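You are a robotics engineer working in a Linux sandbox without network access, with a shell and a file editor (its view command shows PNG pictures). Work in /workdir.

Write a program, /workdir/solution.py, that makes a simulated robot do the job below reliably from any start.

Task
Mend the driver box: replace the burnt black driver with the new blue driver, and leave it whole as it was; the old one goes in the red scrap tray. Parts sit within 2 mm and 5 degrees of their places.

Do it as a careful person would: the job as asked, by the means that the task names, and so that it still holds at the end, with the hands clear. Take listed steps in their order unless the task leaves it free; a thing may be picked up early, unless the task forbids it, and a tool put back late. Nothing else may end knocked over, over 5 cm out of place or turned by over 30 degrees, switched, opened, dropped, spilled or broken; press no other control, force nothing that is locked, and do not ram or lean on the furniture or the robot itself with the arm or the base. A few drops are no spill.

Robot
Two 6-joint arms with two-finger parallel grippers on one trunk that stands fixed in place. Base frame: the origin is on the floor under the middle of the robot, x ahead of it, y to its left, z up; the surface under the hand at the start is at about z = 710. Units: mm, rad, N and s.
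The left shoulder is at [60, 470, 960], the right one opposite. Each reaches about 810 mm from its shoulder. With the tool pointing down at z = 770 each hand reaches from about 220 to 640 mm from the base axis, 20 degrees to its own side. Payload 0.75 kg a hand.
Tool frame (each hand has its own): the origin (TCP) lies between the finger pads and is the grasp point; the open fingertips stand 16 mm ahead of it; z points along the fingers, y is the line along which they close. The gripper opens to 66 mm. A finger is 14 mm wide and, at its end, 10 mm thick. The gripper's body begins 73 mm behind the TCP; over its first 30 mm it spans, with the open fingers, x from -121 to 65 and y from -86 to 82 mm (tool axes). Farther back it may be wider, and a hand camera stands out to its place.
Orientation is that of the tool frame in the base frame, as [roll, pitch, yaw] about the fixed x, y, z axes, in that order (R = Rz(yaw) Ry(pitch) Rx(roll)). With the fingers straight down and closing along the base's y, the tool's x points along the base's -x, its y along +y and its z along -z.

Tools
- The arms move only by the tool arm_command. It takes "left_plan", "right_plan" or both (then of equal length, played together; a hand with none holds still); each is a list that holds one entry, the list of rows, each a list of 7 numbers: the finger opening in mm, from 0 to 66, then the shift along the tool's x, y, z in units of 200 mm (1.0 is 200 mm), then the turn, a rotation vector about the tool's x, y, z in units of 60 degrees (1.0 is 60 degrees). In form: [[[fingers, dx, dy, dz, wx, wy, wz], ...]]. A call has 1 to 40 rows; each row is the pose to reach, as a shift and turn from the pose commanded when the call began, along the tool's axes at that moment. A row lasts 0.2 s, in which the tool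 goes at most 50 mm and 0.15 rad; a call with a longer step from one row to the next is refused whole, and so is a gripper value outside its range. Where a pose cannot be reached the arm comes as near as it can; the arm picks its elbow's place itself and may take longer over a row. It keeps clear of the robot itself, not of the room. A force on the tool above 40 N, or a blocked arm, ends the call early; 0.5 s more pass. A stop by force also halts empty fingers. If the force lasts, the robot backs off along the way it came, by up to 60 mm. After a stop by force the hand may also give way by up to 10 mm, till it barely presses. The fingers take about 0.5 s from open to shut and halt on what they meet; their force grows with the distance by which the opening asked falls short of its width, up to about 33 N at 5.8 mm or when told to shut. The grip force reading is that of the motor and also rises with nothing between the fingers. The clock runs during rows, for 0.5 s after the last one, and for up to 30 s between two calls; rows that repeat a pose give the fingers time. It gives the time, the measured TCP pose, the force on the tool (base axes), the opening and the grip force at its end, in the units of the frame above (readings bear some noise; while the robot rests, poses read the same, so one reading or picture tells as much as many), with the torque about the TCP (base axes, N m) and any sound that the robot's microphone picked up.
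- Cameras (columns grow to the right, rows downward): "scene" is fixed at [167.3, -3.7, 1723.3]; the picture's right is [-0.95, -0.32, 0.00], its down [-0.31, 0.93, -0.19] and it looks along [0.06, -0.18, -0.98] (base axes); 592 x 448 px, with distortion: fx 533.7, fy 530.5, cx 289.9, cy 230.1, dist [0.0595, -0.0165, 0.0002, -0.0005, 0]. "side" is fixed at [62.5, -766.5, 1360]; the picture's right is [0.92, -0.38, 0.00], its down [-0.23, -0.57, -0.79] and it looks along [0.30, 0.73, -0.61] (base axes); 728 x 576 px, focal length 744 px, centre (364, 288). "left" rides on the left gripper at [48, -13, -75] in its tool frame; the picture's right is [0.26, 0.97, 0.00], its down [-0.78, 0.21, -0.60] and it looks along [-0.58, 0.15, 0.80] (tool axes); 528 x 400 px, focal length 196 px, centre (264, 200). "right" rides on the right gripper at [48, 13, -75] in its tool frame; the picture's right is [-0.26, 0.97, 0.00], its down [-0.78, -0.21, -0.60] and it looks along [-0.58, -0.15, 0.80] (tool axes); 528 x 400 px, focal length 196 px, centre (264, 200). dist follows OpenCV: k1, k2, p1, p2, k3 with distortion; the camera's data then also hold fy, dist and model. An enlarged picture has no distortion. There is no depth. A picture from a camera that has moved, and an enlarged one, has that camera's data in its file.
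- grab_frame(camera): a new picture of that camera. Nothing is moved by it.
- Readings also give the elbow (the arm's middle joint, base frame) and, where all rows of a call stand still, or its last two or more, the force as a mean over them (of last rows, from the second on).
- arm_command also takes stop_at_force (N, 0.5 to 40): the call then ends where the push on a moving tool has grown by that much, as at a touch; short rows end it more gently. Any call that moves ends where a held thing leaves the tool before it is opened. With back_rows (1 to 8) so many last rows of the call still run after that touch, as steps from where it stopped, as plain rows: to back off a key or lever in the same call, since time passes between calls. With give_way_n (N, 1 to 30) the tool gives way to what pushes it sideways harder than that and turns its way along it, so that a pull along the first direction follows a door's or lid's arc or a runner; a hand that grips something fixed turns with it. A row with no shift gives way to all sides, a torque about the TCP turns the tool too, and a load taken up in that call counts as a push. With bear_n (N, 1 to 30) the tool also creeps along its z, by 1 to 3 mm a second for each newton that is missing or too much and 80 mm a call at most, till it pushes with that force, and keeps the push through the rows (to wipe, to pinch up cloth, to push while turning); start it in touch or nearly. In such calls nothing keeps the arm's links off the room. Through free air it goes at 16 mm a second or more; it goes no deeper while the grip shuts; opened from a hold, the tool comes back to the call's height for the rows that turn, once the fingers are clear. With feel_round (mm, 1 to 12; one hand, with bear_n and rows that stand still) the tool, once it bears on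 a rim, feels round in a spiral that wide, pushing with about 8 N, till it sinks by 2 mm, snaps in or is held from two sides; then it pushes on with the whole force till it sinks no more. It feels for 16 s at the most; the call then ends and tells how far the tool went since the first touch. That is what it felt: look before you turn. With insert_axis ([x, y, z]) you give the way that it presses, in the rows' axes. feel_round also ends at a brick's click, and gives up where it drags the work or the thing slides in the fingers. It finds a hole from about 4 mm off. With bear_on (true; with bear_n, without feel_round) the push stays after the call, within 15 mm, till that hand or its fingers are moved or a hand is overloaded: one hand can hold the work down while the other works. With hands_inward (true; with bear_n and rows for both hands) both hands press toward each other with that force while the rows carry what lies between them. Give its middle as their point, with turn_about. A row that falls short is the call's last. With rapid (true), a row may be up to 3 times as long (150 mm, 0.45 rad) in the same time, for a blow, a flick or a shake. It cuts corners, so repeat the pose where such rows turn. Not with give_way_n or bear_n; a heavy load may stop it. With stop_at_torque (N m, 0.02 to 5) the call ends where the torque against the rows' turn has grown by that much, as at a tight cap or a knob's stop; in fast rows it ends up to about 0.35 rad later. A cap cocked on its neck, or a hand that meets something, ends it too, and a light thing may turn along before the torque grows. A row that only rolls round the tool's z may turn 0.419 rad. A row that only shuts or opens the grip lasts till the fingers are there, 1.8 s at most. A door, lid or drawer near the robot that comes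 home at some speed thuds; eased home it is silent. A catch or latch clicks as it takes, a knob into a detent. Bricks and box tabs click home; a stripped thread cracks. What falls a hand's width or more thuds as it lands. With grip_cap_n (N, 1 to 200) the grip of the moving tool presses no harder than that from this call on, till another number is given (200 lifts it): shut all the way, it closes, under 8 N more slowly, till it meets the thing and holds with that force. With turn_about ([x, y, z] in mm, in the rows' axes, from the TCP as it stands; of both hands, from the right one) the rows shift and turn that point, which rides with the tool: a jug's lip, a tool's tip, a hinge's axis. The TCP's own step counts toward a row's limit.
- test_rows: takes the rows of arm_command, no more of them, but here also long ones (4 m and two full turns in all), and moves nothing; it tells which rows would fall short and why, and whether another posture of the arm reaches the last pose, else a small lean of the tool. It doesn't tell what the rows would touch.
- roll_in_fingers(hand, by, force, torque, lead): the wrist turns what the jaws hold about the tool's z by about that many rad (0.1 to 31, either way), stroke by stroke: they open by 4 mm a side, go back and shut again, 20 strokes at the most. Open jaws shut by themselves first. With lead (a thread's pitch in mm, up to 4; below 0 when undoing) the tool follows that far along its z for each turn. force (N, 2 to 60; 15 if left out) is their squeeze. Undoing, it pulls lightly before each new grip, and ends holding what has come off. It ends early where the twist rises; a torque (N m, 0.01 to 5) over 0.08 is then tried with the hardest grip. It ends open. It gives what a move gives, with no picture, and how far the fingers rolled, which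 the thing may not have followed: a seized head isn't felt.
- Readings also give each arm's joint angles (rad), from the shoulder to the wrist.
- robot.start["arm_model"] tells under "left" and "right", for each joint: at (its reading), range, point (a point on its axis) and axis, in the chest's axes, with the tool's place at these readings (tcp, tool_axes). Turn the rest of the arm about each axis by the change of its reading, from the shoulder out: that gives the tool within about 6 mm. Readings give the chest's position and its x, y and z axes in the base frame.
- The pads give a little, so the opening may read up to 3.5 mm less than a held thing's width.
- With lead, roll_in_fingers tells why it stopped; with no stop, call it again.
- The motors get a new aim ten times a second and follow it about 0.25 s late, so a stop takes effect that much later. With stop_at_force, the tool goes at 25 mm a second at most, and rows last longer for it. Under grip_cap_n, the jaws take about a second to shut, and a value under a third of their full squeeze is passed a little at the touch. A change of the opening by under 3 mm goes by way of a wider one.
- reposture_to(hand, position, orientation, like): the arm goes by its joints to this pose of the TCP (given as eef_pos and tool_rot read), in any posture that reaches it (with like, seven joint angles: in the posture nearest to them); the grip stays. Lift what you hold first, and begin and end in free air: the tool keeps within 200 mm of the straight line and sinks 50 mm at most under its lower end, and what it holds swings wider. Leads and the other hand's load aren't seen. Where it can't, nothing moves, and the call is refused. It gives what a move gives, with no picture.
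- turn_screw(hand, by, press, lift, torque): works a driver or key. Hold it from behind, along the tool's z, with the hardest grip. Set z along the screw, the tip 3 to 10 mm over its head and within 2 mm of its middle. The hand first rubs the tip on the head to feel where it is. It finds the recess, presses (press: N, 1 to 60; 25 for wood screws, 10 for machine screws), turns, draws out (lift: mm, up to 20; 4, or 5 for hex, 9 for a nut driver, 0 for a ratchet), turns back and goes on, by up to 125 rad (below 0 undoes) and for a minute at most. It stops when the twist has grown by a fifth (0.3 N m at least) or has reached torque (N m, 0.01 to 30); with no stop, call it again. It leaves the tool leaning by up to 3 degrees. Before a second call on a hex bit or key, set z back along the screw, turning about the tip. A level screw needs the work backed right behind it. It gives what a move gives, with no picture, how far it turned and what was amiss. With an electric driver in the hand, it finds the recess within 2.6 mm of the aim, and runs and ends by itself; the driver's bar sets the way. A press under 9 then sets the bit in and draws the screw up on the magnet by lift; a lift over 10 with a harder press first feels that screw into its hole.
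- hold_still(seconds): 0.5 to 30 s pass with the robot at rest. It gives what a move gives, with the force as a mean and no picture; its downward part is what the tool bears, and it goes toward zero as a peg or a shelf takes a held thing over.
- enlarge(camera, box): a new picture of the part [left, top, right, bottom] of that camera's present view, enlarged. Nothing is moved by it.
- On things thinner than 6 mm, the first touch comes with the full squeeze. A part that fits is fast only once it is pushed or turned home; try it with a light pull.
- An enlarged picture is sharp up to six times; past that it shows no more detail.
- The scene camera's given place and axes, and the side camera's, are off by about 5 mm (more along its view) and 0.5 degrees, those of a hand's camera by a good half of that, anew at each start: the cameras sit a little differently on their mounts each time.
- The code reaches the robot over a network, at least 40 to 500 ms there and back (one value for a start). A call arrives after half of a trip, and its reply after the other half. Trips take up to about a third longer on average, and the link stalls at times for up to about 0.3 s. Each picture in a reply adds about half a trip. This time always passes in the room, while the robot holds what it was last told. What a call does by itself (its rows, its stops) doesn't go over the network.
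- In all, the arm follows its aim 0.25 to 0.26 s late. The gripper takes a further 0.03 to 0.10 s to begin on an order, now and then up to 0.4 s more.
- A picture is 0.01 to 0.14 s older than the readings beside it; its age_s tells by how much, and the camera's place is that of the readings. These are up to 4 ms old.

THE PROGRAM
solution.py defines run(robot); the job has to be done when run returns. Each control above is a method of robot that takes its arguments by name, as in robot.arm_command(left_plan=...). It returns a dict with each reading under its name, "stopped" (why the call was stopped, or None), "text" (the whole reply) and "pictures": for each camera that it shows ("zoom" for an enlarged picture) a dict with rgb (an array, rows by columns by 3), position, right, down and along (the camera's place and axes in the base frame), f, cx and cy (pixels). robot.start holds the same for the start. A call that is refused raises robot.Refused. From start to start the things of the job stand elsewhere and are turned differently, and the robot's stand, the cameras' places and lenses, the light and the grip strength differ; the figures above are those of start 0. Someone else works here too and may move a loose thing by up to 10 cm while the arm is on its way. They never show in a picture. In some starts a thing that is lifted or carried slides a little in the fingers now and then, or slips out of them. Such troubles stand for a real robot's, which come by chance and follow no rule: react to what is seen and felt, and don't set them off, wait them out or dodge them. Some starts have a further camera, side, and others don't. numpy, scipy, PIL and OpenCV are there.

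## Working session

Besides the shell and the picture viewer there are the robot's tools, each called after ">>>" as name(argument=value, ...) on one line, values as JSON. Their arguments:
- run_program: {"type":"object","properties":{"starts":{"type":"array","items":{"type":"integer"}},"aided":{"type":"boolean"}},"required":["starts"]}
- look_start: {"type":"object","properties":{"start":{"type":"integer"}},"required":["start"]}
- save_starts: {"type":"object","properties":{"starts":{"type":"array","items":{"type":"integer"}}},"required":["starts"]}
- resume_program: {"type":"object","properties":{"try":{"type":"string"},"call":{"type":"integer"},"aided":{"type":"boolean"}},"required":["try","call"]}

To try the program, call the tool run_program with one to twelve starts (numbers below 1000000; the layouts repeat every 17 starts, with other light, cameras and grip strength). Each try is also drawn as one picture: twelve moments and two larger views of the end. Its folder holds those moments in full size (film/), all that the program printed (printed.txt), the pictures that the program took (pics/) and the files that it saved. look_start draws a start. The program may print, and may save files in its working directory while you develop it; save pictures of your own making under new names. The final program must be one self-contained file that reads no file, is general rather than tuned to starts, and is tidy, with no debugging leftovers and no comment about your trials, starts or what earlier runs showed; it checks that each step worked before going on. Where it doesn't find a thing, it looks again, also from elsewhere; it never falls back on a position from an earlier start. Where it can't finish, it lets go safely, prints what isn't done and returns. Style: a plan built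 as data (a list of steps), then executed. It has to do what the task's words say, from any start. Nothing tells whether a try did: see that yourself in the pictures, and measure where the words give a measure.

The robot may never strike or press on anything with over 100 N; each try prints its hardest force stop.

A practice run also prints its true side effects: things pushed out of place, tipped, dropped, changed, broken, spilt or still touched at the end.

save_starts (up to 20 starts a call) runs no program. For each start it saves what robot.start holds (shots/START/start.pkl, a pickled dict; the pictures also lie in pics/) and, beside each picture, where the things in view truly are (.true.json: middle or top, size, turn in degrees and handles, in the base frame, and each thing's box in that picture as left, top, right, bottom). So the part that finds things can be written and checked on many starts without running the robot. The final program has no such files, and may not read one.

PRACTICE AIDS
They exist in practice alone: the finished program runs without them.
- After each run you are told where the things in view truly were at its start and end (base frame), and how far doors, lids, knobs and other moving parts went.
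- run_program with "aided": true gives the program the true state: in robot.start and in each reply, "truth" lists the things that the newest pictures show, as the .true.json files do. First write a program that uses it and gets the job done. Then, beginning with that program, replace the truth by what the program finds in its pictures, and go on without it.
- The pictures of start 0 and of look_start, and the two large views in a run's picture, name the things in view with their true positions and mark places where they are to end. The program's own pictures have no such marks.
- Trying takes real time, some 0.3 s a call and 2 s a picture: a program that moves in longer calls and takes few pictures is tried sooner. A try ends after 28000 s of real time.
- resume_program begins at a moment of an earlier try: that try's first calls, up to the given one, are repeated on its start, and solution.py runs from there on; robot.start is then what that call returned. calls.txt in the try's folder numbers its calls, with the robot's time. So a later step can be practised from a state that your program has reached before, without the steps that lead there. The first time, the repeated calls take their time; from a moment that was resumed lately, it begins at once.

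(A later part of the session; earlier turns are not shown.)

View /tmp/m.png

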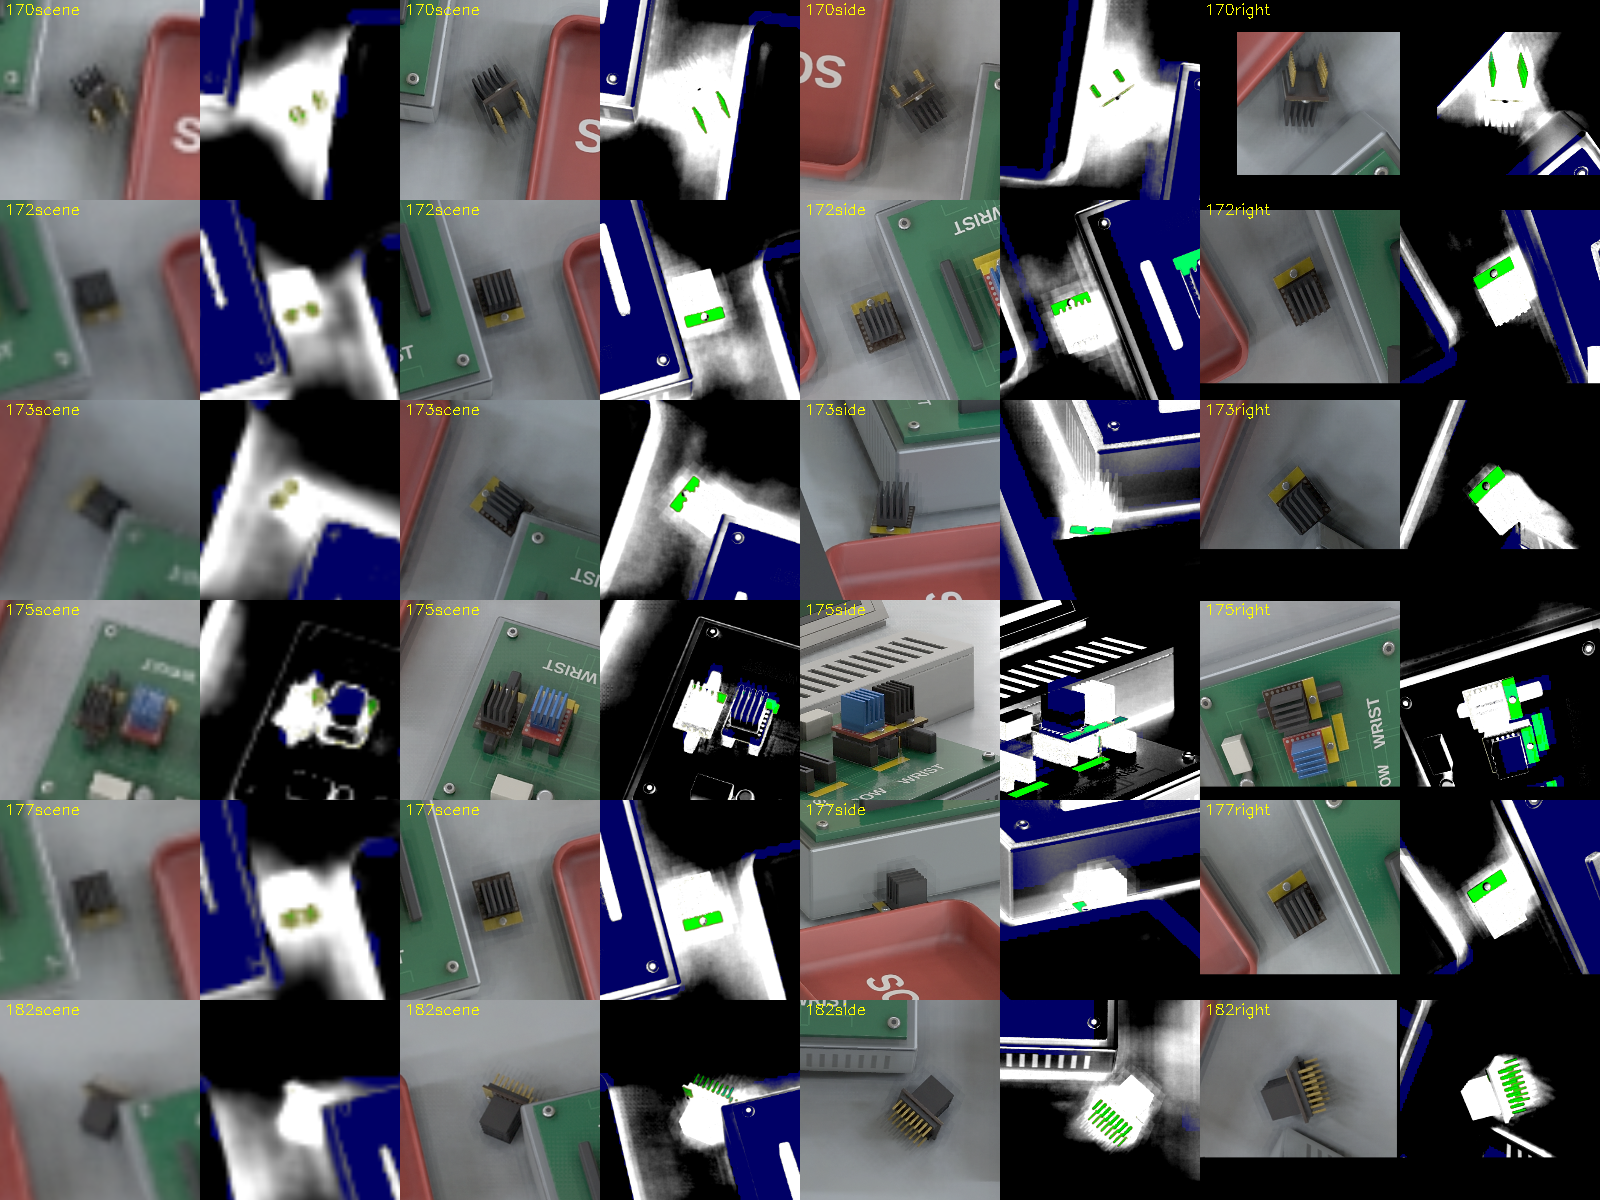

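```bash
cd /workdir && ls && cat mk.sh && wc -l src/* && diff -r src /tmp/src_030 && echo same
```

```text
__pycache__
brief.sh
exp
heard.sh
mk.sh
mont.py
pics
runs
shots
show.sh
solution.py
src
start0
#!/bin/bash
# usage: mk.sh ['dev settings']  -> dev build (Spy + prints);  mk.sh clean -> final build
cd /workdir
if [ "$1" = clean ]; then cat src/[a-z]_*.py > solution.py; else cat src/[a-z]_*.py exp/spy.py > solution.py; echo "$1" >> solution.py; fi
python -m py_compile solution.py && (python -m pyflakes solution.py 2>/dev/null | head); wc -l solution.py
   87 src/a_geometry.py
  427 src/b_vision.py
  149 src/c_models.py
   61 src/d_kinematics.py
  212 src/e_hand.py
  147 src/f_bench.py
  194 src/g_planner.py
  295 src/h_looking.py
  427 src/i_job.py
 1999 total
same
```

```bash
cd /workdir && cat src/b_vision.py
```

```text
# ---------------------------------------------------------------- pictures and the fitting of shapes

NOTHING, YELLOW, BLUE, RED, GREEN, WHITE, SHADE, DARK, METAL, HOLE, SCREEN, BUSY = range(12)


def ramp(value, low, high):
    return np.clip((value - low) / (high - low), 0.0, 1.0)


def colour_shares(rgb):
    """How yellow, blue, red and green each pixel is (0 to 1), indexed by material in the last axis."""
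    r, g, b = np.moveaxis(rgb, -1, 0)
    top = np.maximum(np.maximum(r, g), b) + 12.0
    shares = np.zeros(rgb.shape[:-1] + (GREEN + 1,), np.float32)
    shares[..., YELLOW] = ramp((np.minimum(r, g) - b) / top, 0.12, 0.45) * ramp((r - g) / top, -0.25, -0.08)
    shares[..., BLUE] = ramp((b - r) / top, 0.15, 0.40) * ramp((b - g) / top, 0.02, 0.15)
    shares[..., RED] = ramp((r - g) / top, 0.20, 0.42) * ramp((g - b) / top, 0.35, 0.18)
    shares[..., GREEN] = ramp((g - r) / top, 0.06, 0.25) * ramp((g - b) / top, 0.0, 0.10)
    return shares


class View:
    """A picture with its camera."""

    def __init__(self, picture):
        self.rgb = picture["rgb"].astype(np.float32)
        self.size = np.array(self.rgb.shape[1::-1], float)
        self.eye = np.array(picture["position"], float)
        left, _, right = np.linalg.svd(np.array([picture[k] for k in ("right", "down", "along")], float))
        self.axes = left @ right
        self.focal = np.array([picture["f"], picture.get("fy", picture["f"])], float)
        self.centre = np.array([picture["cx"], picture["cy"]], float)
        self.radial = np.array(picture.get("dist", np.zeros(5)), float)[[0, 1, 4]]
        self.blurred = {}
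        self.screens = []
        self.earlier = None

    @property
    def frame(self):
        return pose(self.eye, self.axes.T)

    def carried(self, T):
        """The same picture with its camera moved by T."""
        view = copy(self)
        view.eye, view.axes = apply(T, self.eye), self.axes @ T[:3, :3].T
        view.screens = [(shape, T @ place) for shape, place in self.screens]
        return view

    def tint(self, colour):
        """How much (0 to 1) of a colour each pixel has.

        DARK stands for grey that is darker than its surroundings, BUSY for whatever is neither plain nor the
        same as in an earlier picture.
        """
        light = cv2.GaussianBlur(self.rgb.max(-1), (0, 0), 0.7) + 4.0
        if colour == BUSY:
            spread = cv2.morphologyEx(np.log(light + 8), cv2.MORPH_GRADIENT, np.ones((5, 5)))
            if self.earlier is not None:
                change = cv2.GaussianBlur(np.log((self.rgb + 12) / (self.earlier + 12)), (0, 0), 1.0)
                spread = np.minimum(spread, 2 * cv2.dilate(np.abs(change).max(-1), np.ones((5, 5))) - 0.04)
            return ramp(spread, 0.07, 0.3)
        shares = colour_shares(self.rgb)
        if colour != DARK:
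            return shares[..., colour]
        width = 2 * int(min(60, 0.05 * self.focal[0])) + 1
        around = cv2.blur(cv2.morphologyEx(light, cv2.MORPH_CLOSE, np.ones((2 * width + 1,) * 2)), (width, width))
        return ramp(light / around, 0.7, 0.45) * (1 - shares.max(-1))

    def unhidden(self, bodies=(), above=-np.inf, colours=()):
        """1 for each pixel that shows neither the camera's own fingers nor what the bodies have above a height or
        in one of the colours."""
        columns, rows = np.meshgrid(*(np.arange(2.0, n, 4.0) for n in self.size))
        rays = self.rays(np.stack([columns.ravel(), rows.ravel()], 1))
        free = np.ones(len(rays), np.float32)
        for group, lowest in ((self.screens, -np.inf), (list(bodies), above)):
            if group:
                depth, material, _ = cast_all(group, self.eye, rays)
                high = self.eye[2] + np.minimum(depth, 1e5) * rays[:, 2] > lowest
                free[np.isfinite(depth) & (high | np.isin(material, colours))] = 0
        return cv2.resize(free.reshape(rows.shape), self.rgb.shape[1::-1], interpolation=cv2.INTER_LINEAR).round()

    def stretch(self, xy):
        r2 = (xy ** 2).sum(-1, keepdims=True)
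        return 1 + r2 * (self.radial[0] + r2 * (self.radial[1] + r2 * self.radial[2]))

    def project(self, points):
        local = (np.asarray(points, float) - self.eye) @ self.axes.T
        depth = np.maximum(local[..., 2], 1e-3)
        xy = np.clip(local[..., :2] / depth[..., None], -8, 8)
        return xy * self.stretch(np.clip(xy, -0.9, 0.9)) * self.focal + self.centre, depth

    def rays(self, pixels):
        """Directions whose multiples by a depth lead from the eye to what the pixels show."""
        xy = seen = (np.asarray(pixels, float) - self.centre) / self.focal
        for _ in range(4 if self.radial.any() else 0):
            xy = seen / self.stretch(xy)
        return xy @ self.axes[:2] + self.axes[2]

    def on_plane(self, pixel, point, normal):
        ray = self.rays(pixel)
        return self.eye + ray * ((point - self.eye) @ normal) / (ray @ normal)

    def inside(self, pixels, margin=0.0):
        return np.all((pixels >= margin) & (pixels <= self.size - margin), -1)

    def sample(self, pixels, blur=0.0):
        blur = round(2 * blur) / 2
        if blur not in self.blurred:
            self.blurred[blur] = cv2.GaussianBlur(self.rgb, (0, 0), blur) if blur else self.rgb
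        return sample_image(self.blurred[blur], pixels)


def sample_image(image, pixels):
    grid = (pixels.reshape(-1, 2) - 0.5).astype(np.float32)
    padded = np.zeros((-(-len(grid) // 512) * 512, 2), np.float32)
    padded[:len(grid)] = grid
    values = cv2.remap(image, padded.reshape(-1, 512, 2), None, cv2.INTER_LINEAR, borderMode=cv2.BORDER_REPLICATE)
    return values.reshape(len(padded), -1)[:len(grid)].reshape(pixels.shape[:-1] + image.shape[2:])


class Shape:
    """Blocks (x0, x1, y0, y1, z0, z1, material, traced) and convex hulls (corners, material, traced edges).

    Points along the traced edges are looked for in pictures; the rest only hides what lies behind it.
    """

    def __init__(self, blocks=(), hulls=(), spacing=1.0):
        self.blocks = list(blocks)
        table = np.array([b[:7] for b in self.blocks], float).reshape(-1, 7)
        self.low, self.high = table[:, 0:6:2], table[:, 1:6:2]
        self.materials = table[:, 6].astype(int)
        self.hulls = [(np.unique(ConvexHull(c).equations.round(6), axis=0), m) for c, m, _ in hulls]
        lines = [line for b in self.blocks if b[7] for line in block_edges(b)]
        lines += [(c[i], c[j]) for c, _, edges in hulls for i, j in edges]
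        corners = np.vstack([self.low, self.high] + [c for c, _, _ in hulls])
        self.corners = np.array(list(product(*zip(corners.min(0), corners.max(0)))))
        self.middle = self.corners.mean(0)
        self.lines = np.array(lines, float).reshape(-1, 2, 3)
        spans = self.lines[:, 1] - self.lines[:, 0]
        counts = np.maximum(1, np.round(np.linalg.norm(spans, axis=1) / spacing)).astype(int)
        self.line_of = np.repeat(np.arange(len(counts)), counts)
        self.place_on_line = np.arange(counts.sum()) - np.repeat(np.cumsum(counts) - counts, counts)
        self.share = (self.place_on_line + 0.5) / counts[self.line_of]
        self.points = self.lines[self.line_of, 0] + self.share[:, None] * spans[self.line_of]
        self.steps = (spans / counts[:, None])[self.line_of]

    def cast(self, T, eye, rays):
        """Depth, material and face number of the first surface along each ray."""
        start = apply(inverse(T), eye).astype(np.float32)
        rays = (rays @ T[:3, :3]).astype(np.float32)
        rays[np.abs(rays) < 1e-7] = 1e-7
        each = np.arange(len(rays))
        depth = np.full(len(rays), np.inf)
        material, face = np.zeros(len(rays), int), np.zeros(len(rays), int)
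        if self.blocks:
            entries, leave = [], np.inf
            for k in range(3):
                a = (self.low[:, k] - start[k]).astype(np.float32) / rays[:, k, None]
                b = (self.high[:, k] - start[k]).astype(np.float32) / rays[:, k, None]
                entries.append(np.minimum(a, b))
                leave = np.minimum(leave, np.maximum(a, b))
            enter = np.maximum(np.maximum(entries[0], entries[1]), entries[2])
            enter[(enter > leave) | (enter < 0)] = np.inf
            first = enter.argmin(1)
            depth = enter[each, first].astype(float)
            hit = np.isfinite(depth)
            material = self.materials[first] * hit
            face = (1 + np.argmax([e[each, first] for e in entries], 0)) * hit
        for planes, stuff in self.hulls:
            slope = rays @ planes[:, :3].T
            crossing = -(planes[:, :3] @ start + planes[:, 3]) / np.where(np.abs(slope) < 1e-9, 1e-9, slope)
            entering = np.where(slope < 0, crossing, -np.inf)
            enter = entering.max(1)
            hit = (enter <= np.where(slope >= 0, crossing, np.inf).min(1)) & (enter > 0) & (enter < depth)
            depth[hit], material[hit], face[hit] = enter[hit], stuff, 4 + entering.argmax(1)[hit]
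        return depth, material, face


def block_edges(block):
    spans = [block[0:2], block[2:4], block[4:6]]
    if spans[2][1] - spans[2][0] < 0.2:
        spans[2] = spans[2][1:]
    for axis in range(3):
        if len(spans[axis]) == 2:
            for rest in product(*(spans[k] for k in range(3) if k != axis)):
                yield [rest[:axis] + (end,) + rest[axis:] for end in spans[axis]]


def cast_all(bodies, eye, rays):
    depth, material, face = bodies[0][0].cast(bodies[0][1], eye, rays)
    for shape, T in bodies[1:]:
        d, m, f = shape.cast(T, eye, rays)
        nearer = d < depth
        depth[nearer], material[nearer], face[nearer] = d[nearer], m[nearer], f[nearer]
    return depth, material, face


Edges = namedtuple("Edges", "view index normals behind ahead")
Match = namedtuple("Match", "view index normals pixels weights expected")
Fit = namedtuple("Fit", "pose share count")


def visible_edges(shape, T, view, others, creases=True):
    """The shape's edge points that the view shows clearly, with the materials on their two sides.

    Creases, the edges within one material, are easily mistaken for one another from afar. A driver's red board
    is thin and counts as one face.
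    """
    points = apply(T, shape.points)
    pixels, depth = view.project(points)
    along = view.project(points + 0.1 * shape.steps @ T[:3, :3].T)[0] - pixels
    pitch = 10 * np.linalg.norm(along, axis=1) + 1e-6
    every = np.ceil(4.0 / pitch).astype(int)
    index = np.flatnonzero(view.inside(pixels, 4) & (depth > 15) & (shape.place_on_line % every == every // 2))
    pixels, depth = pixels[index], depth[index]
    normals = along[index, ::-1] * (-10, 10) / pitch[index, None]
    probes = pixels + np.array([-1.8, -0.3, 0.3, 1.8])[:, None, None] * normals
    hits = cast_all([(shape, T)] + view.screens + list(others), view.eye, view.rays(probes.reshape(-1, 2)))
    far, material, face = (h.reshape(4, -1) for h in hits)
    far = np.minimum(far, 1e5)
    label = material * 64 + face * (material != RED)
    slack = 0.4 + 2.5 * depth / view.focal[0]
    clear = (label[0] == label[1]) & (label[2] == label[3]) & (label[1] != label[2])
    clear &= np.abs(np.minimum(far[1], far[2]) - depth) < slack
    clear &= (material[1] != SCREEN) & (material[2] != SCREEN)
    clear &= (material[1] != material[2]) | (np.isin(material[1], (BLUE, WHITE)) & creases)
    clear &= np.isin(material[1:3], (NOTHING, METAL)).sum(0) < 2
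    return Edges(view, index[clear], normals[clear], material[1][clear], material[2][clear])


BRIGHTNESS = np.array([0, 1, 0, 0, 0, 2, 0, -2, 0, -1, 0])


def brightness_order(behind, ahead):
    """1 where the material ahead is the brighter one, -1 where it is the darker, 0 where it may be either."""
    either = np.isin(behind, (NOTHING, WHITE)) & np.isin(ahead, (NOTHING, WHITE))
    return np.sign(BRIGHTNESS[ahead] - BRIGHTNESS[behind]) * ~(either | (behind == SHADE) | (ahead == SHADE))


def edge_scores(profiles, behind, ahead):
    """How well each place along a colour profile passes from the one material to the other."""
    shares = colour_shares(profiles)
    light = np.log(np.dstack([profiles.mean(-1), profiles[..., ::2]]) + 12.0)
    rise, red_rise, blue_rise = np.moveaxis(light[:, 4:] - light[:, :-4], -1, 0)
    total, terms = np.zeros(rise.shape), np.zeros(len(rise))
    for material, sign in ((behind, -1), (ahead, 1)):
        tinted = (material >= YELLOW) & (material <= GREEN) & (behind != ahead)
        own = shares[np.arange(len(shares)), :, np.where(tinted, material, 0)]
        total += sign * (own[:, 4:] - own[:, :-4])
        terms += tinted
    order = brightness_order(behind, ahead)
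    total += np.tanh(2.5 * order[:, None] * rise)
    terms += order != 0
    plain = terms == 0
    change = np.where(behind[:, None] == BLUE, 3 * np.abs(rise), 8 * np.hypot(rise, 2 * (red_rise - blue_rise)))
    total[plain] = 0.6 * np.tanh(change[plain])
    return total / np.maximum(terms, 1)[:, None]


def edge_contrast(shape, T, view, shifts, width, others=()):
    """For each shift of a pose, how far the steps in brightness across the shape's edges stand out from chance."""
    edges = visible_edges(shape, T, view, others)
    if not len(edges.index):
        return np.zeros(len(shifts))
    pixels, depth = view.project(apply(T, shape.points[edges.index]) + shifts[:, None])
    step = max(1.0, width * view.focal[0] / np.median(depth))
    behind, ahead = (view.sample(pixels + k * step * edges.normals, step / 2).mean(-1) + 12 for k in (-1, 1))
    order, rise = brightness_order(edges.behind, edges.ahead), np.tanh(2 * np.log(ahead / behind))
    return (np.where(order, order * rise, np.abs(rise)) * view.inside(pixels)).sum(1) / np.sqrt(len(order))


def match_edges(shape, T, edges, reach):
    """Look for each edge point across its edge, up to reach (mm) away."""
    view = edges.view
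    pixels, depth = view.project(apply(T, shape.points[edges.index]))
    radius = np.maximum(2.5, reach * view.focal[0] / depth)
    step = float(np.clip(np.median(radius) / 10, 0.8, 4.0))
    half = int(min(24, np.ceil(radius.max() / step))) + 2
    offsets = step * np.arange(-half, half + 1)
    line = pixels[:, None] + offsets[:, None] * edges.normals[:, None]
    aside = step * edges.normals[:, None, ::-1] * (1.3, -1.3)
    blur = 0.5 * step if step > 1 else 0.0
    profiles = sum(view.sample(line + k * aside, blur) for k in (-1, 0, 1)) / 3
    slope = np.linalg.norm(profiles[:, 2:] - profiles[:, :-2], axis=-1)
    peak = (slope[:, 1:-1] >= slope[:, :-2]) & (slope[:, 1:-1] > slope[:, 2:]) & (slope[:, 1:-1] > 3)
    distance = np.abs(offsets[2:-2]) / radius[:, None]
    score = edge_scores(profiles, edges.behind, edges.ahead)
    rated = score * peak * (distance <= 1) * (1 - 0.5 * distance ** 2) * view.inside(line[:, 2:-2], 2)
    each, best = np.arange(len(rated)), rated.argmax(1)
    a, b, c = (slope[each, best + k] for k in range(3))
    found = offsets[best + 2] + step * np.clip(0.5 * (c - a) / np.maximum(2 * b - a - c, 1e-6), -0.5, 0.5)
    good = rated[each, best] > 0.12
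    pixels = pixels + found[:, None] * edges.normals
    weights = np.minimum(1.0, 1.5 * score[each, best]) / step ** 2
    return Match(view, edges.index[good], edges.normals[good], pixels[good], weights[good], len(good))


def edge_errors(points, match):
    pixels, depth = match.view.project(points)
    return ((pixels - match.pixels) * match.normals).sum(1), depth


def fit_shape(shape, T, views, reaches, leeway, others=(), prior=None, pivot=None):
    """Move a shape till its edges lie on the pictures' edges.

    reaches: the search distances (mm) of the rounds. leeway: the shift (mm) and the turn about the pivot (rad)
    by which the pose may differ from the prior one. others: (shape, pose) pairs that may hide it or lie behind it.
    """
    prior = T if prior is None else prior
    centre = shape.middle if pivot is None else apply(inverse(prior), pivot)
    stiffness = np.diag(1.0 / np.asarray(leeway, float) ** 2)
    probe = np.array([0.05] * 3 + [5e-4] * 3)
    agreeing = expected = 0
    for reach in reaches:
        edges = [e for e in (visible_edges(shape, T, v, others, reach <= 1) for v in views) if len(e.index)]
        matches = [match_edges(shape, T, e, reach) for e in edges]
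        expected = sum(m.expected for m in matches)
        for scale in (0.6, 0.4, 0.3, 0.25, 0.2):
            about = apply(T, centre)
            moved = [nudged(T, twist, about) for twist in np.diag(probe)]
            normal, pull, agreeing = stiffness.copy(), stiffness @ twist_between(T, prior, centre), 0
            for m in matches:
                local = shape.points[m.index]
                error, depth = edge_errors(apply(T, local), m)
                slopes = np.stack([edge_errors(apply(M, local), m)[0] - error for M in moved], 1) / probe
                per_mm = m.view.focal[0] / depth
                width = np.maximum(0.6, scale * reach * per_mm)
                weights = m.weights / (1 + (error / width) ** 2) ** 2 / (1 + (0.15 * per_mm) ** 2)
                normal += slopes.T @ (slopes * weights[:, None])
                pull -= slopes.T @ (weights * error)
                agreeing += int((np.abs(error) < np.maximum(0.9, 0.25 * per_mm)).sum())
            T = nudged(T, np.linalg.solve(normal, pull), about)
    return Fit(T, agreeing / max(expected, 1), agreeing)


Pattern = namedtuple("Pattern", "colour points plain")


def pattern(colour, coloured, plain, spacing=12.0):
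    """Strokes (strings of points) on a thing that have a colour, and strokes on or by it that lack it."""
    groups = []
    for strokes in (coloured, plain):
        legs = [(a, b) for stroke in strokes for a, b in zip(np.array(stroke, float), np.array(stroke[1:], float))]
        groups.append(np.vstack([np.linspace(a, b, int(length(b - a) / spacing) + 1, False) for a, b in legs]))
    return Pattern(colour, np.vstack(groups), np.repeat((0, 1), [len(group) for group in groups]))


def find_pattern(wanted, view, z, middle, reach, yaws, hidden_by=(), count=1, cell=5.0):
    """The best places (score up to 1, pose) for a pattern that stands at the height z within reach of middle."""
    margin = int(np.linalg.norm(wanted.points[:, :2], axis=1).max() / cell) + 2
    xs, ys = (m + cell * np.arange(-int(r / cell) - margin, int(r / cell) + margin + 1) for m, r in zip(middle, reach))
    grid = np.stack(np.meshgrid(xs, ys, [0.0], indexing="ij"), -1)[:, :, 0]
    free = view.unhidden(hidden_by, z + wanted.points[:, 2].min())
    layers = np.dstack([view.tint(wanted.colour) * free, free])
    heights, level_of = np.unique(np.round(wanted.points[:, 2] / 7) * 7, return_inverse=True)
    maps = []
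    for height in heights:
        pixels, depth = view.project(grid + (0, 0, z + height))
        shown = np.float32(view.inside(pixels) & (depth > 20))[..., None]
        maps.append(cv2.GaussianBlur(sample_image(layers, pixels) * shown, (0, 0), 0.8))
    nx, ny = len(xs) - 2 * margin, len(ys) - 2 * margin
    scores = np.zeros((len(yaws), nx, ny), np.float32)
    for score, yaw in zip(scores, yaws):
        cells = np.round(apply(flat_pose(0, 0, 0, yaw), wanted.points)[:, :2] / cell).astype(int) + margin
        sums = np.zeros((2, nx, ny, 2), np.float32)
        for (i, j), level, plain in zip(cells, level_of, wanted.plain):
            sums[plain] += maps[level][i:i + nx, j:j + ny]
        tinted, seen = np.moveaxis(sums / np.bincount(wanted.plain)[:, None, None, None], -1, 0)
        score += (tinted[0] / (seen[0] + 0.01) - tinted[1] / (seen[1] + 0.01)) * np.sqrt(seen.min(0))
    found = []
    for _ in range(count):
        k, i, j = np.unravel_index(scores.argmax(), scores.shape)
        found.append((float(scores[k, i, j]), flat_pose(xs[margin + i], ys[margin + j], z, yaws[k])))
        scores[:, max(0, i - margin // 2):i + margin // 2, max(0, j - margin // 2):j + margin // 2] = -1
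    return found


def small_spots(view, colour, z, hidden_by=()):
    """Where (at the height z) the view shows a patch of a colour that is as large as a driver, and how surely."""
    tint = view.tint(colour) * view.unhidden(hidden_by, z + 2, [colour])
    patches = cv2.morphologyEx((tint > 0.3).astype(np.uint8), cv2.MORPH_CLOSE, np.ones((3, 3), np.uint8))
    count, labels, _, middles = cv2.connectedComponentsWithStats(patches)
    amounts = np.bincount(labels.ravel(), tint.ravel(), count)
    spots = []
    for middle, amount in zip(middles[1:] + 0.5, amounts[1:]):
        point = view.on_plane(middle, z * UP, UP)
        depth = view.project(point)[1]
        area = amount * depth ** 3 / length(point - view.eye) / view.focal.prod()
        if depth > 20 and 15 < area < 1100:
            spots.append((min(1.0, area / 120), point))
    return spots


class Likeness:
    """Compares the colours about a point of a view with those that a shape would show there."""

    def __init__(self, view, point, radius, colours, hidden_by=()):
        middle, depth = view.project(point)
        steps = np.linspace(-1, 1, 36) * radius * view.focal[0] / depth
        self.view, self.colours = view, colours
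        self.pixels = middle + np.stack(np.meshgrid(steps, steps), -1).reshape(-1, 2)
        self.rays = view.rays(self.pixels)
        free = view.unhidden(hidden_by, point[2] + 2, colours)
        layers = np.dstack([view.tint(colour) for colour in colours] + [free])
        layers[..., :-1] *= layers[..., -1:]
        self.layers = cv2.GaussianBlur(layers, (0, 0), max(0.5, 0.3 * (steps[1] - steps[0])))

    def sample(self, pixels):
        return sample_image(self.layers, pixels) * self.view.inside(pixels)[:, None]

    def rate(self, shape, T, slide=None):
        """The overlap (0 to 1) of the colours, and the pose. Given the normal of a plane as slide, the shape is
        first shifted in that plane till the middles of the first colour match."""
        material = shape.cast(T, self.view.eye, self.rays)[1]
        drawn = material[:, None] == np.array(self.colours)
        seen = self.sample(self.pixels)
        if slide is not None and drawn[:, 0].any() and seen[:, 0].sum() > 1:
            shift = np.average(self.pixels, 0, seen[:, 0]) - self.pixels[drawn[:, 0]].mean(0)
            seen = self.sample(self.pixels + shift)
            middle = apply(T, shape.middle)
            T = shifted(T, self.view.on_plane(self.view.project(middle)[0] + shift, middle, slide) - middle)
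        counted = material != SCREEN
        drawn, seen = (drawn * seen[:, -1:])[counted], seen[counted, :-1]
        common, either = np.minimum(drawn, seen).sum(0), np.maximum(drawn, seen).sum(0)
        return float(np.average(common / (either + 3), weights=np.sqrt(either + 1))), T
```

```bash
cd /workdir && cat src/h_looking.py
```

```text
# ---------------------------------------------------------------- finding the things

ALL_ROUND = np.radians(np.arange(-180, 180, 6))
WHOLE_BENCH = (460, 0), (290, 430)
LOOSE, CLOSE, LEVEL = (12, 12, 12, 0.06, 0.06, 0.06), (5, 5, 2, 0.012, 0.012, 0.03), (12, 12, 2, 0.01, 0.01, 0.08)


class FixedCamera:
    def __init__(self, robot, name):
        self.robot, self.name = robot, name
        self.view = View(robot.start["pictures"][name])

    def look(self, points=None):
        if points is not None:
            return View(enlarged(self.robot, self.name, self.view, points))
        view = View(self.robot.grab_frame(camera=self.name)["pictures"][self.name])
        view.earlier = self.view.rgb
        return view


def around(point, radius):
    return point + radius * np.vstack([np.eye(3), -np.eye(3)])


def level_by(hand, seen, true):
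    """Set a hand's height and lean right by a thing whose own are known. Gives the thing's pose."""
    change = true @ inverse(seen)
    slide = (hand.pose - change @ hand.pose)[:3, 3] * (1, 1, 0)
    hand.correct(shifted(change, slide))
    return shifted(true, slide)


def likeliest(rated, count):
    """The best few of some pairs (rating, thing), without their ratings."""
    return [thing for _, thing in sorted(rated, key=lambda entry: -entry[0])[:count]]


def merit(fit):
    """The edge points that agree with the picture, less those that don't."""
    return fit.count * (2 - 1 / max(fit.share, 0.1))


def fit_slotted(shape, T, views, reaches, leeway, others=(), pivot=None):
    """fit_shape for the hood, whose slots are easily taken for their neighbours: it is also tried by its outline
    alone, and then slid along slot by slot."""

    def fit(start, rounds, fitted=shape):
        return fit_shape(fitted, start, views, rounds, leeway, others, T, pivot)

    def slid(slots):
        """The best fit slid along the hood: its worth, less the more the farther it leaves the first pose."""
        there = fit_shape(shape, best.pose @ pose((0, 10 * slots, 0)), views, (1.5,), [1e-5] * 6, others)
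        return merit(there) - 1.5 * ((inverse(T) @ there.pose)[1, 3] / leeway[1]) ** 2 - abs(slots), slots, there

    best = max(fit(T, reaches), fit(fit(T, reaches[:-1], OUTLINES[shape]).pose, reaches[-2:]), key=merit)
    for _ in range(3):
        _, slots, there = max(map(slid, range(-3, 4)), key=lambda entry: entry[0])
        if not slots or merit(there) < 50:
            break
        best = fit(there.pose, reaches[-3:])
    return best


def fit_box(bench, view, T, reaches, leeway, pivot=None):
    closed = bench.hood.plugged
    others = bench.bodies(bench.hood if closed else None)[1:]
    fitting, shape = (fit_slotted, CLOSED_BOX) if closed else (fit_shape, box_shape(bench.slots))
    return fitting(shape, T, [view], reaches, leeway, others, pivot=pivot)


def find_box(bench, view, middle, reach, pivot=None):
    """Search a region for the box; None if it isn't there. Once its inside has been seen, it is taken to have
    turned little. A hand's view comes with the pivot about which that hand may lean otherwise than it reads."""
    either_way = "unknown" in bench.slots
    yaws = ALL_ROUND if either_way else yaw_of(bench.box) + ALL_ROUND[np.abs(ALL_ROUND) < 1.2]
    roughs = [T for _, T in find_pattern(BOX_PATTERN, view, BOARD_Z, middle, reach, yaws, bench.held(), 3, 6.0)]
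    roughs += [] if bench.box is None else [bench.box]
    roughs += [T @ HALF_TURN for T in roughs if either_way]
    leeway, last = (LEVEL, ()) if pivot is None else (LOOSE, (1,))
    best = max((fit_box(bench, view, T, (16, 12, 8, 5, 3, 2) + last, leeway, pivot) for T in roughs), key=merit)
    if best.share < 0.6 or best.count < 30:
        return None
    if bench.box is not None and best.pose[:3, 0] @ bench.box[:3, 0] < 0:
        bench.turn_box_round()
    return best


def see_box(bench, hand, view, reaches=(8, 5, 3, 2, 1, 0.6)):
    """Find the box from a hand, and set right whichever of the two is off. Gives the view as corrected.

    A hand that holds the hood sees too little of the box to search for it.
    """
    fingers, blinkered = hand.pose, bench.hood.hand is hand
    fit = fit_box(bench, view, bench.box, reaches, CLOSE if blinkered else LOOSE, fingers[:3, 3])
    if blinkered:
        if fit.share < 0.7:
            shifts = 0.5 * reaches[0] * np.array(list(product((-1, 0, 1), (-1, 0, 1), [0])))
            fit = max((fit_box(bench, view, shifted(bench.box, shift), reaches, CLOSE, fingers[:3, 3])
                       for shift in shifts), key=merit)
        fit = fit if fit.share > 0.4 and fit.count > 15 else None
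    elif fit.share < 0.7 or fit.count < 60:
        fit = find_box(bench, hand.look(), bench.box[:2, 3], (140, 140), fingers[:3, 3])
    if fit is None:
        raise Trouble("the box is not where it was")
    change = bench.box @ inverse(fit.pose)
    off = twist_between(fingers, change @ fingers)
    shift, yaw = (15, 0.07) if hand.bias.any() else (45, 0.18)
    if length(off[:2]) < shift and abs(off[5]) < yaw:
        hand.correct(change)
    else:
        bench.box = level_by(hand, fit.pose, on_level(fit.pose, BOARD_Z))
    return view.carried(hand.pose @ inverse(fingers))


def find_flat(bench, wanted, views, middle, reach, yaws=ALL_ROUND[:30]):
    """Where on the table a pattern is, by the view that shows it best; None if it is nowhere in the region."""
    found = [find_pattern(wanted, view, TABLE_Z, middle, reach, yaws, bench.bodies())[0] for view in views]
    score, T = max(found, key=lambda entry: entry[0])
    return T if score > 0.35 else None


def bare_table(bench, view):
    """Spots near the box at which the view shows the plain table, which is what most of its surroundings show."""
    steps = np.arange(-350, 351, 35.0)
    spots = np.array([bench.box[:2, 3] + step for step in product(steps, steps)])
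    spots = spots[spots[:, 0] > 215]
    angles = np.radians(range(0, 360, 45))
    ring_points = np.vstack([(0, 0), 30 * np.stack([np.cos(angles), np.sin(angles)], 1)])
    pixels = view.project(np.dstack([spots[:, None] + ring_points, np.full((len(spots), 9), TABLE_Z)]))[0]
    colours = np.log(view.sample(pixels, 1.0) + 10)
    shown = view.inside(pixels).all(1)
    near = shown & (np.linalg.norm(spots - bench.box[:2, 3], axis=1) < 230)
    bright = colours[near].reshape(-1, 3)
    excess = colours - np.median(bright[bright.mean(1) > np.median(bright.mean(1))], axis=0)
    light = excess.mean(-1)
    alike = (light > -0.5) & (np.abs(excess - light[..., None]).max(-1) < 0.075)
    return spots[shown & alike.all(1)]


def driver_spots(bench, part, view):
    """Points at which a view may show a loose driver, on the table or on the box, with how sure each is."""
    return [(sure, point) for z in (TABLE_Z, BOARD_Z)
            for sure, point in small_spots(view, part.colours[0], z + 14, bench.bodies(part))
            if abs(bench.support(point) - z) < 10 and 150 < point[0] < 760 and abs(point[1]) < 520]


def rate_fits(bench, part, view, point, guesses, leeway, slides):
    """Fits of a driver that begin at the likeliest guesses, each with its quality (up to 2)."""
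    others = bench.bodies(part)
    likeness = Likeness(view, point, 22, part.colours, others)
    rated = [likeness.rate(part.shape, T, slide) for T in guesses for slide in slides]
    starts = likeliest(rated, 4 + len(guesses) // 100)
    fits = [fit_shape(part.shape, T, [view], (3, 2, 1.2, 0.8, 0.5), leeway, others) for T in starts]
    return [(likeness.rate(part.shape, fit.pose)[0] + fit.share, fit) for fit in fits]


def fit_driver(bench, part, view, point, guesses, leeway, slides=(None,)):
    quality, best = max(rate_fits(bench, part, view, point, guesses, leeway, slides), key=lambda entry: entry[0])
    return best.pose if quality > 1.1 and best.count > 15 else None


def driver_at(bench, part, view, point):
    """The pose of a driver that lies flat or leans on something at a point of a close view; None if there is none."""
    z = bench.support(point)
    flat = [flat_pose(*point[:2], z, yaw) @ rest for yaw in np.radians(range(0, 360, 15)) for rest in part.rests]
    found = fit_driver(bench, part, view, point, flat, (6, 6, 2, 0.015, 0.015, 0.2), [UP])
    if found is None:
        raised_point = view.on_plane(view.project(point)[0], (z + 17) * UP, UP)
        leaning = [pose(raised_point, R) @ pose(-part.shape.middle) for R in Rotation.random(900, 0).as_matrix()]
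        found = fit_driver(bench, part, view, point, leaning, (6, 6, 5, 0.2, 0.2, 0.2), [UP])
    return found


def find_driver(bench, part, camera, near, reach):
    """Look closely where a driver was last seen, then at each likely spot within reach of there."""

    def nearest_spots(view, point, within, count):
        return likeliest(((sure - length(spot - point) / reach, spot) for sure, spot in driver_spots(bench, part, view)
                          if length((spot - point)[:2]) < within), count)

    if part.pose is not None:
        view = camera.look(around(near, 42))
        slides = None, UP, near - view.eye
        found = fit_driver(bench, part, view, near, [part.pose], (6, 6, 5, 0.04, 0.04, 0.12), slides)
        if found is not None:
            return found
    for point in nearest_spots(camera.look(), near, reach, 5):
        view = camera.look(around(point, 42))
        for spot in nearest_spots(view, point, 30, 2):
            found = driver_at(bench, part, view, spot)
            if found is not None:
                return found


def hood_at(bench, view, rough, rolls, reach):
    """Fits of the hood, in whichever of some ways it has rolled, to what a view shows within reach of a level pose."""
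    steps = np.arange(-reach, reach + 1, 2)
    others, shifts = bench.bodies(bench.hood), np.array(list(product(steps, steps, [0])))

    def best_shift(T):
        contrast = edge_contrast(HOOD, T, view, shifts, 2.0, others)
        return contrast.max(), shifted(T, shifts[contrast.argmax()])

    rated = [max((best_shift(rough @ flat_pose(0, 0, 0, yaw) @ roll) for yaw in np.linspace(-0.16, 0.16, 9)),
                 key=lambda entry: entry[0]) for roll in rolls]
    return [fit_slotted(HOOD, T, [view], (8, 5, 3, 2, 1), (12, 12, 12, 0.15, 0.15, 0.1), others)
            for T in likeliest(rated, 5)]


def find_hood(bench, hood, camera, near, reach):
    """The pose of the loose hood; of its two likenesses the one nearer to the last."""
    view, others, last = camera.look(), bench.bodies(hood), hood.last_pose

    def close_view(point):
        return view if isinstance(camera, Hand) else camera.look(around(point, 135))

    best = fit_slotted(HOOD, last, [close_view(near)], (12, 8, 5, 3, 2, 1), LOOSE, others)
    if best.share < 0.7 or best.count < 50:
        outlines = find_pattern(HOOD_PATTERN, view, TABLE_Z, near[:2], (reach, reach), ALL_ROUND[:30], others, 4)
        below = flat_pose(*near[:2], bench.support(near), np.arctan2(-last[0, 1], last[1, 1]))
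        guesses = [(below, [inverse(below) @ last], 50)] + [(T, HOOD_ROLLS, 18) for score, T in outlines if score > 0.2]
        guesses += [(T, HOOD_ROLLS, 24) for T in (below, bench.box) if length(near[:2] - T[:2, 3]) < reach]
        for rough, rolls, within in guesses:
            fits = hood_at(bench, close_view(rough[:3, 3] + 40 * UP), rough, rolls, within)
            best = max([best] + [fit for fit in fits if fit.share > 0.68 and fit.count > 80], key=merit)
            if best.share > 0.8 and merit(best) > 150:
                break
    if best.share < (0.6 if hood.pose is not None else 0.68) or best.count < 40:
        return None
    return best.pose if np.diag(best.pose.T @ last)[:2] @ (0.3, 1) > 0 else best.pose @ HALF_TURN


def find_loose(bench, part, camera, reach):
    """Look for a loose part within reach of where it last was, and note its pose. Tells whether it is there."""
    near = apply(part.last_pose, part.shape.middle)
    seen = (find_hood if part is bench.hood else find_driver)(bench, part, camera, near, reach)
    if seen is None:
        return False
    if not isinstance(camera, Hand):
        sunk = max(bench.support(corner) - corner[2] for corner in apply(seen, part.shape.corners))
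        sight = camera.view.eye - seen[:3, 3]
        seen = shifted(seen, np.clip(sunk, 0, 30) * sight / sight[2])
    resting_pose = bench.settled(part, seen)
    height = 10 if over(CLOSED_BOX, bench.box, seen[:3, 3]) else 22
    if resting_pose[2, :3] @ seen[2, :3] > np.cos(0.11) and abs(resting_pose[2, 3] - seen[2, 3]) < height:
        seen = level_by(camera, seen, resting_pose) if isinstance(camera, Hand) else resting_pose
    part.pose = part.last_pose = seen
    part.doubted = False
    return True


def see_hold(bench, part, view):
    """Measure how a part sits in the fingers, between which it may have slid and swung. Tells whether it could."""
    fingers = part.hand.pose
    T, others = fingers @ part.hold, bench.bodies(part)
    if part is bench.hood:
        leeway = (3, 3, 4, 0.05, 0.05, 0.03)
        fits = [fit_slotted(HOOD, T, [view], (4, 2, 1, 0.6), leeway, others)]
        if fits[0].share < 0.75:
            fits += [fit_slotted(HOOD, fingers @ pose((0, 0, sunk), turn((0, swung, 0))) @ part.hold, [view],
                                 (8, 5, 3, 2, 1, 0.6), leeway, others) for sunk in (0, 6) for swung in (-0.15, 0, 0.15)]
        best = max(fits, key=merit)
        seen = best.pose if best.share > 0.55 and best.count > 60 else None
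    else:
        point, leeway = apply(T, part.shape.middle), (2, 2, 2, 0.05, 0.05, 0.05)
        seen = fit_driver(bench, part, view, point, [T], leeway)
        if seen is None:
            slips = product((-4, -2, 0, 2, 4), (-3, 0, 3, 6, 9), np.radians(range(-36, 37, 9)))
            guesses = [fingers @ pose((x, 0, z + 11), turn((0, swung, 0))) @ pose((0, 0, -11)) @ part.hold
                       for x, z, swung in slips]
            seen = fit_driver(bench, part, view, point, guesses, leeway)
    if seen is not None:
        part.hold = inverse(fingers) @ seen
    return seen is not None


def see_slots(bench, hand):
    """Tell which way round the open box stands, by its yellow marks, and which driver is the burnt one."""
    view = see_box(bench, hand, hand.look())
    full = box_shape(("good",) * 4)
    likeness = Likeness(view, bench.box[:3, 3], 80, (YELLOW,))
    if likeness.rate(full, bench.box @ HALF_TURN)[0] > likeness.rate(full, bench.box)[0]:
        bench.turn_box_round()
        view = see_box(bench, hand, view)
    seats = [pose((0, y, SEAT_Z)) for y in SLOTS]
    blue = [Likeness(view, apply(T, NEW_DRIVER.middle), 16, (BLUE,)).rate(NEW_DRIVER, T)[0]
            for T in bench.box @ np.array(seats)]
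    least, *others = np.argsort(blue)
    if blue[least] > 0.4 * blue[others[0]] or blue[others[0]] < 0.2:
        raise Trouble("it is not clear which driver is the burnt one")
    bench.slots = tuple(None if k == least else "good" for k in range(4))
    bench.burnt.home = bench.spare.home = seats[least]
    bench.burnt.plugged = True
```

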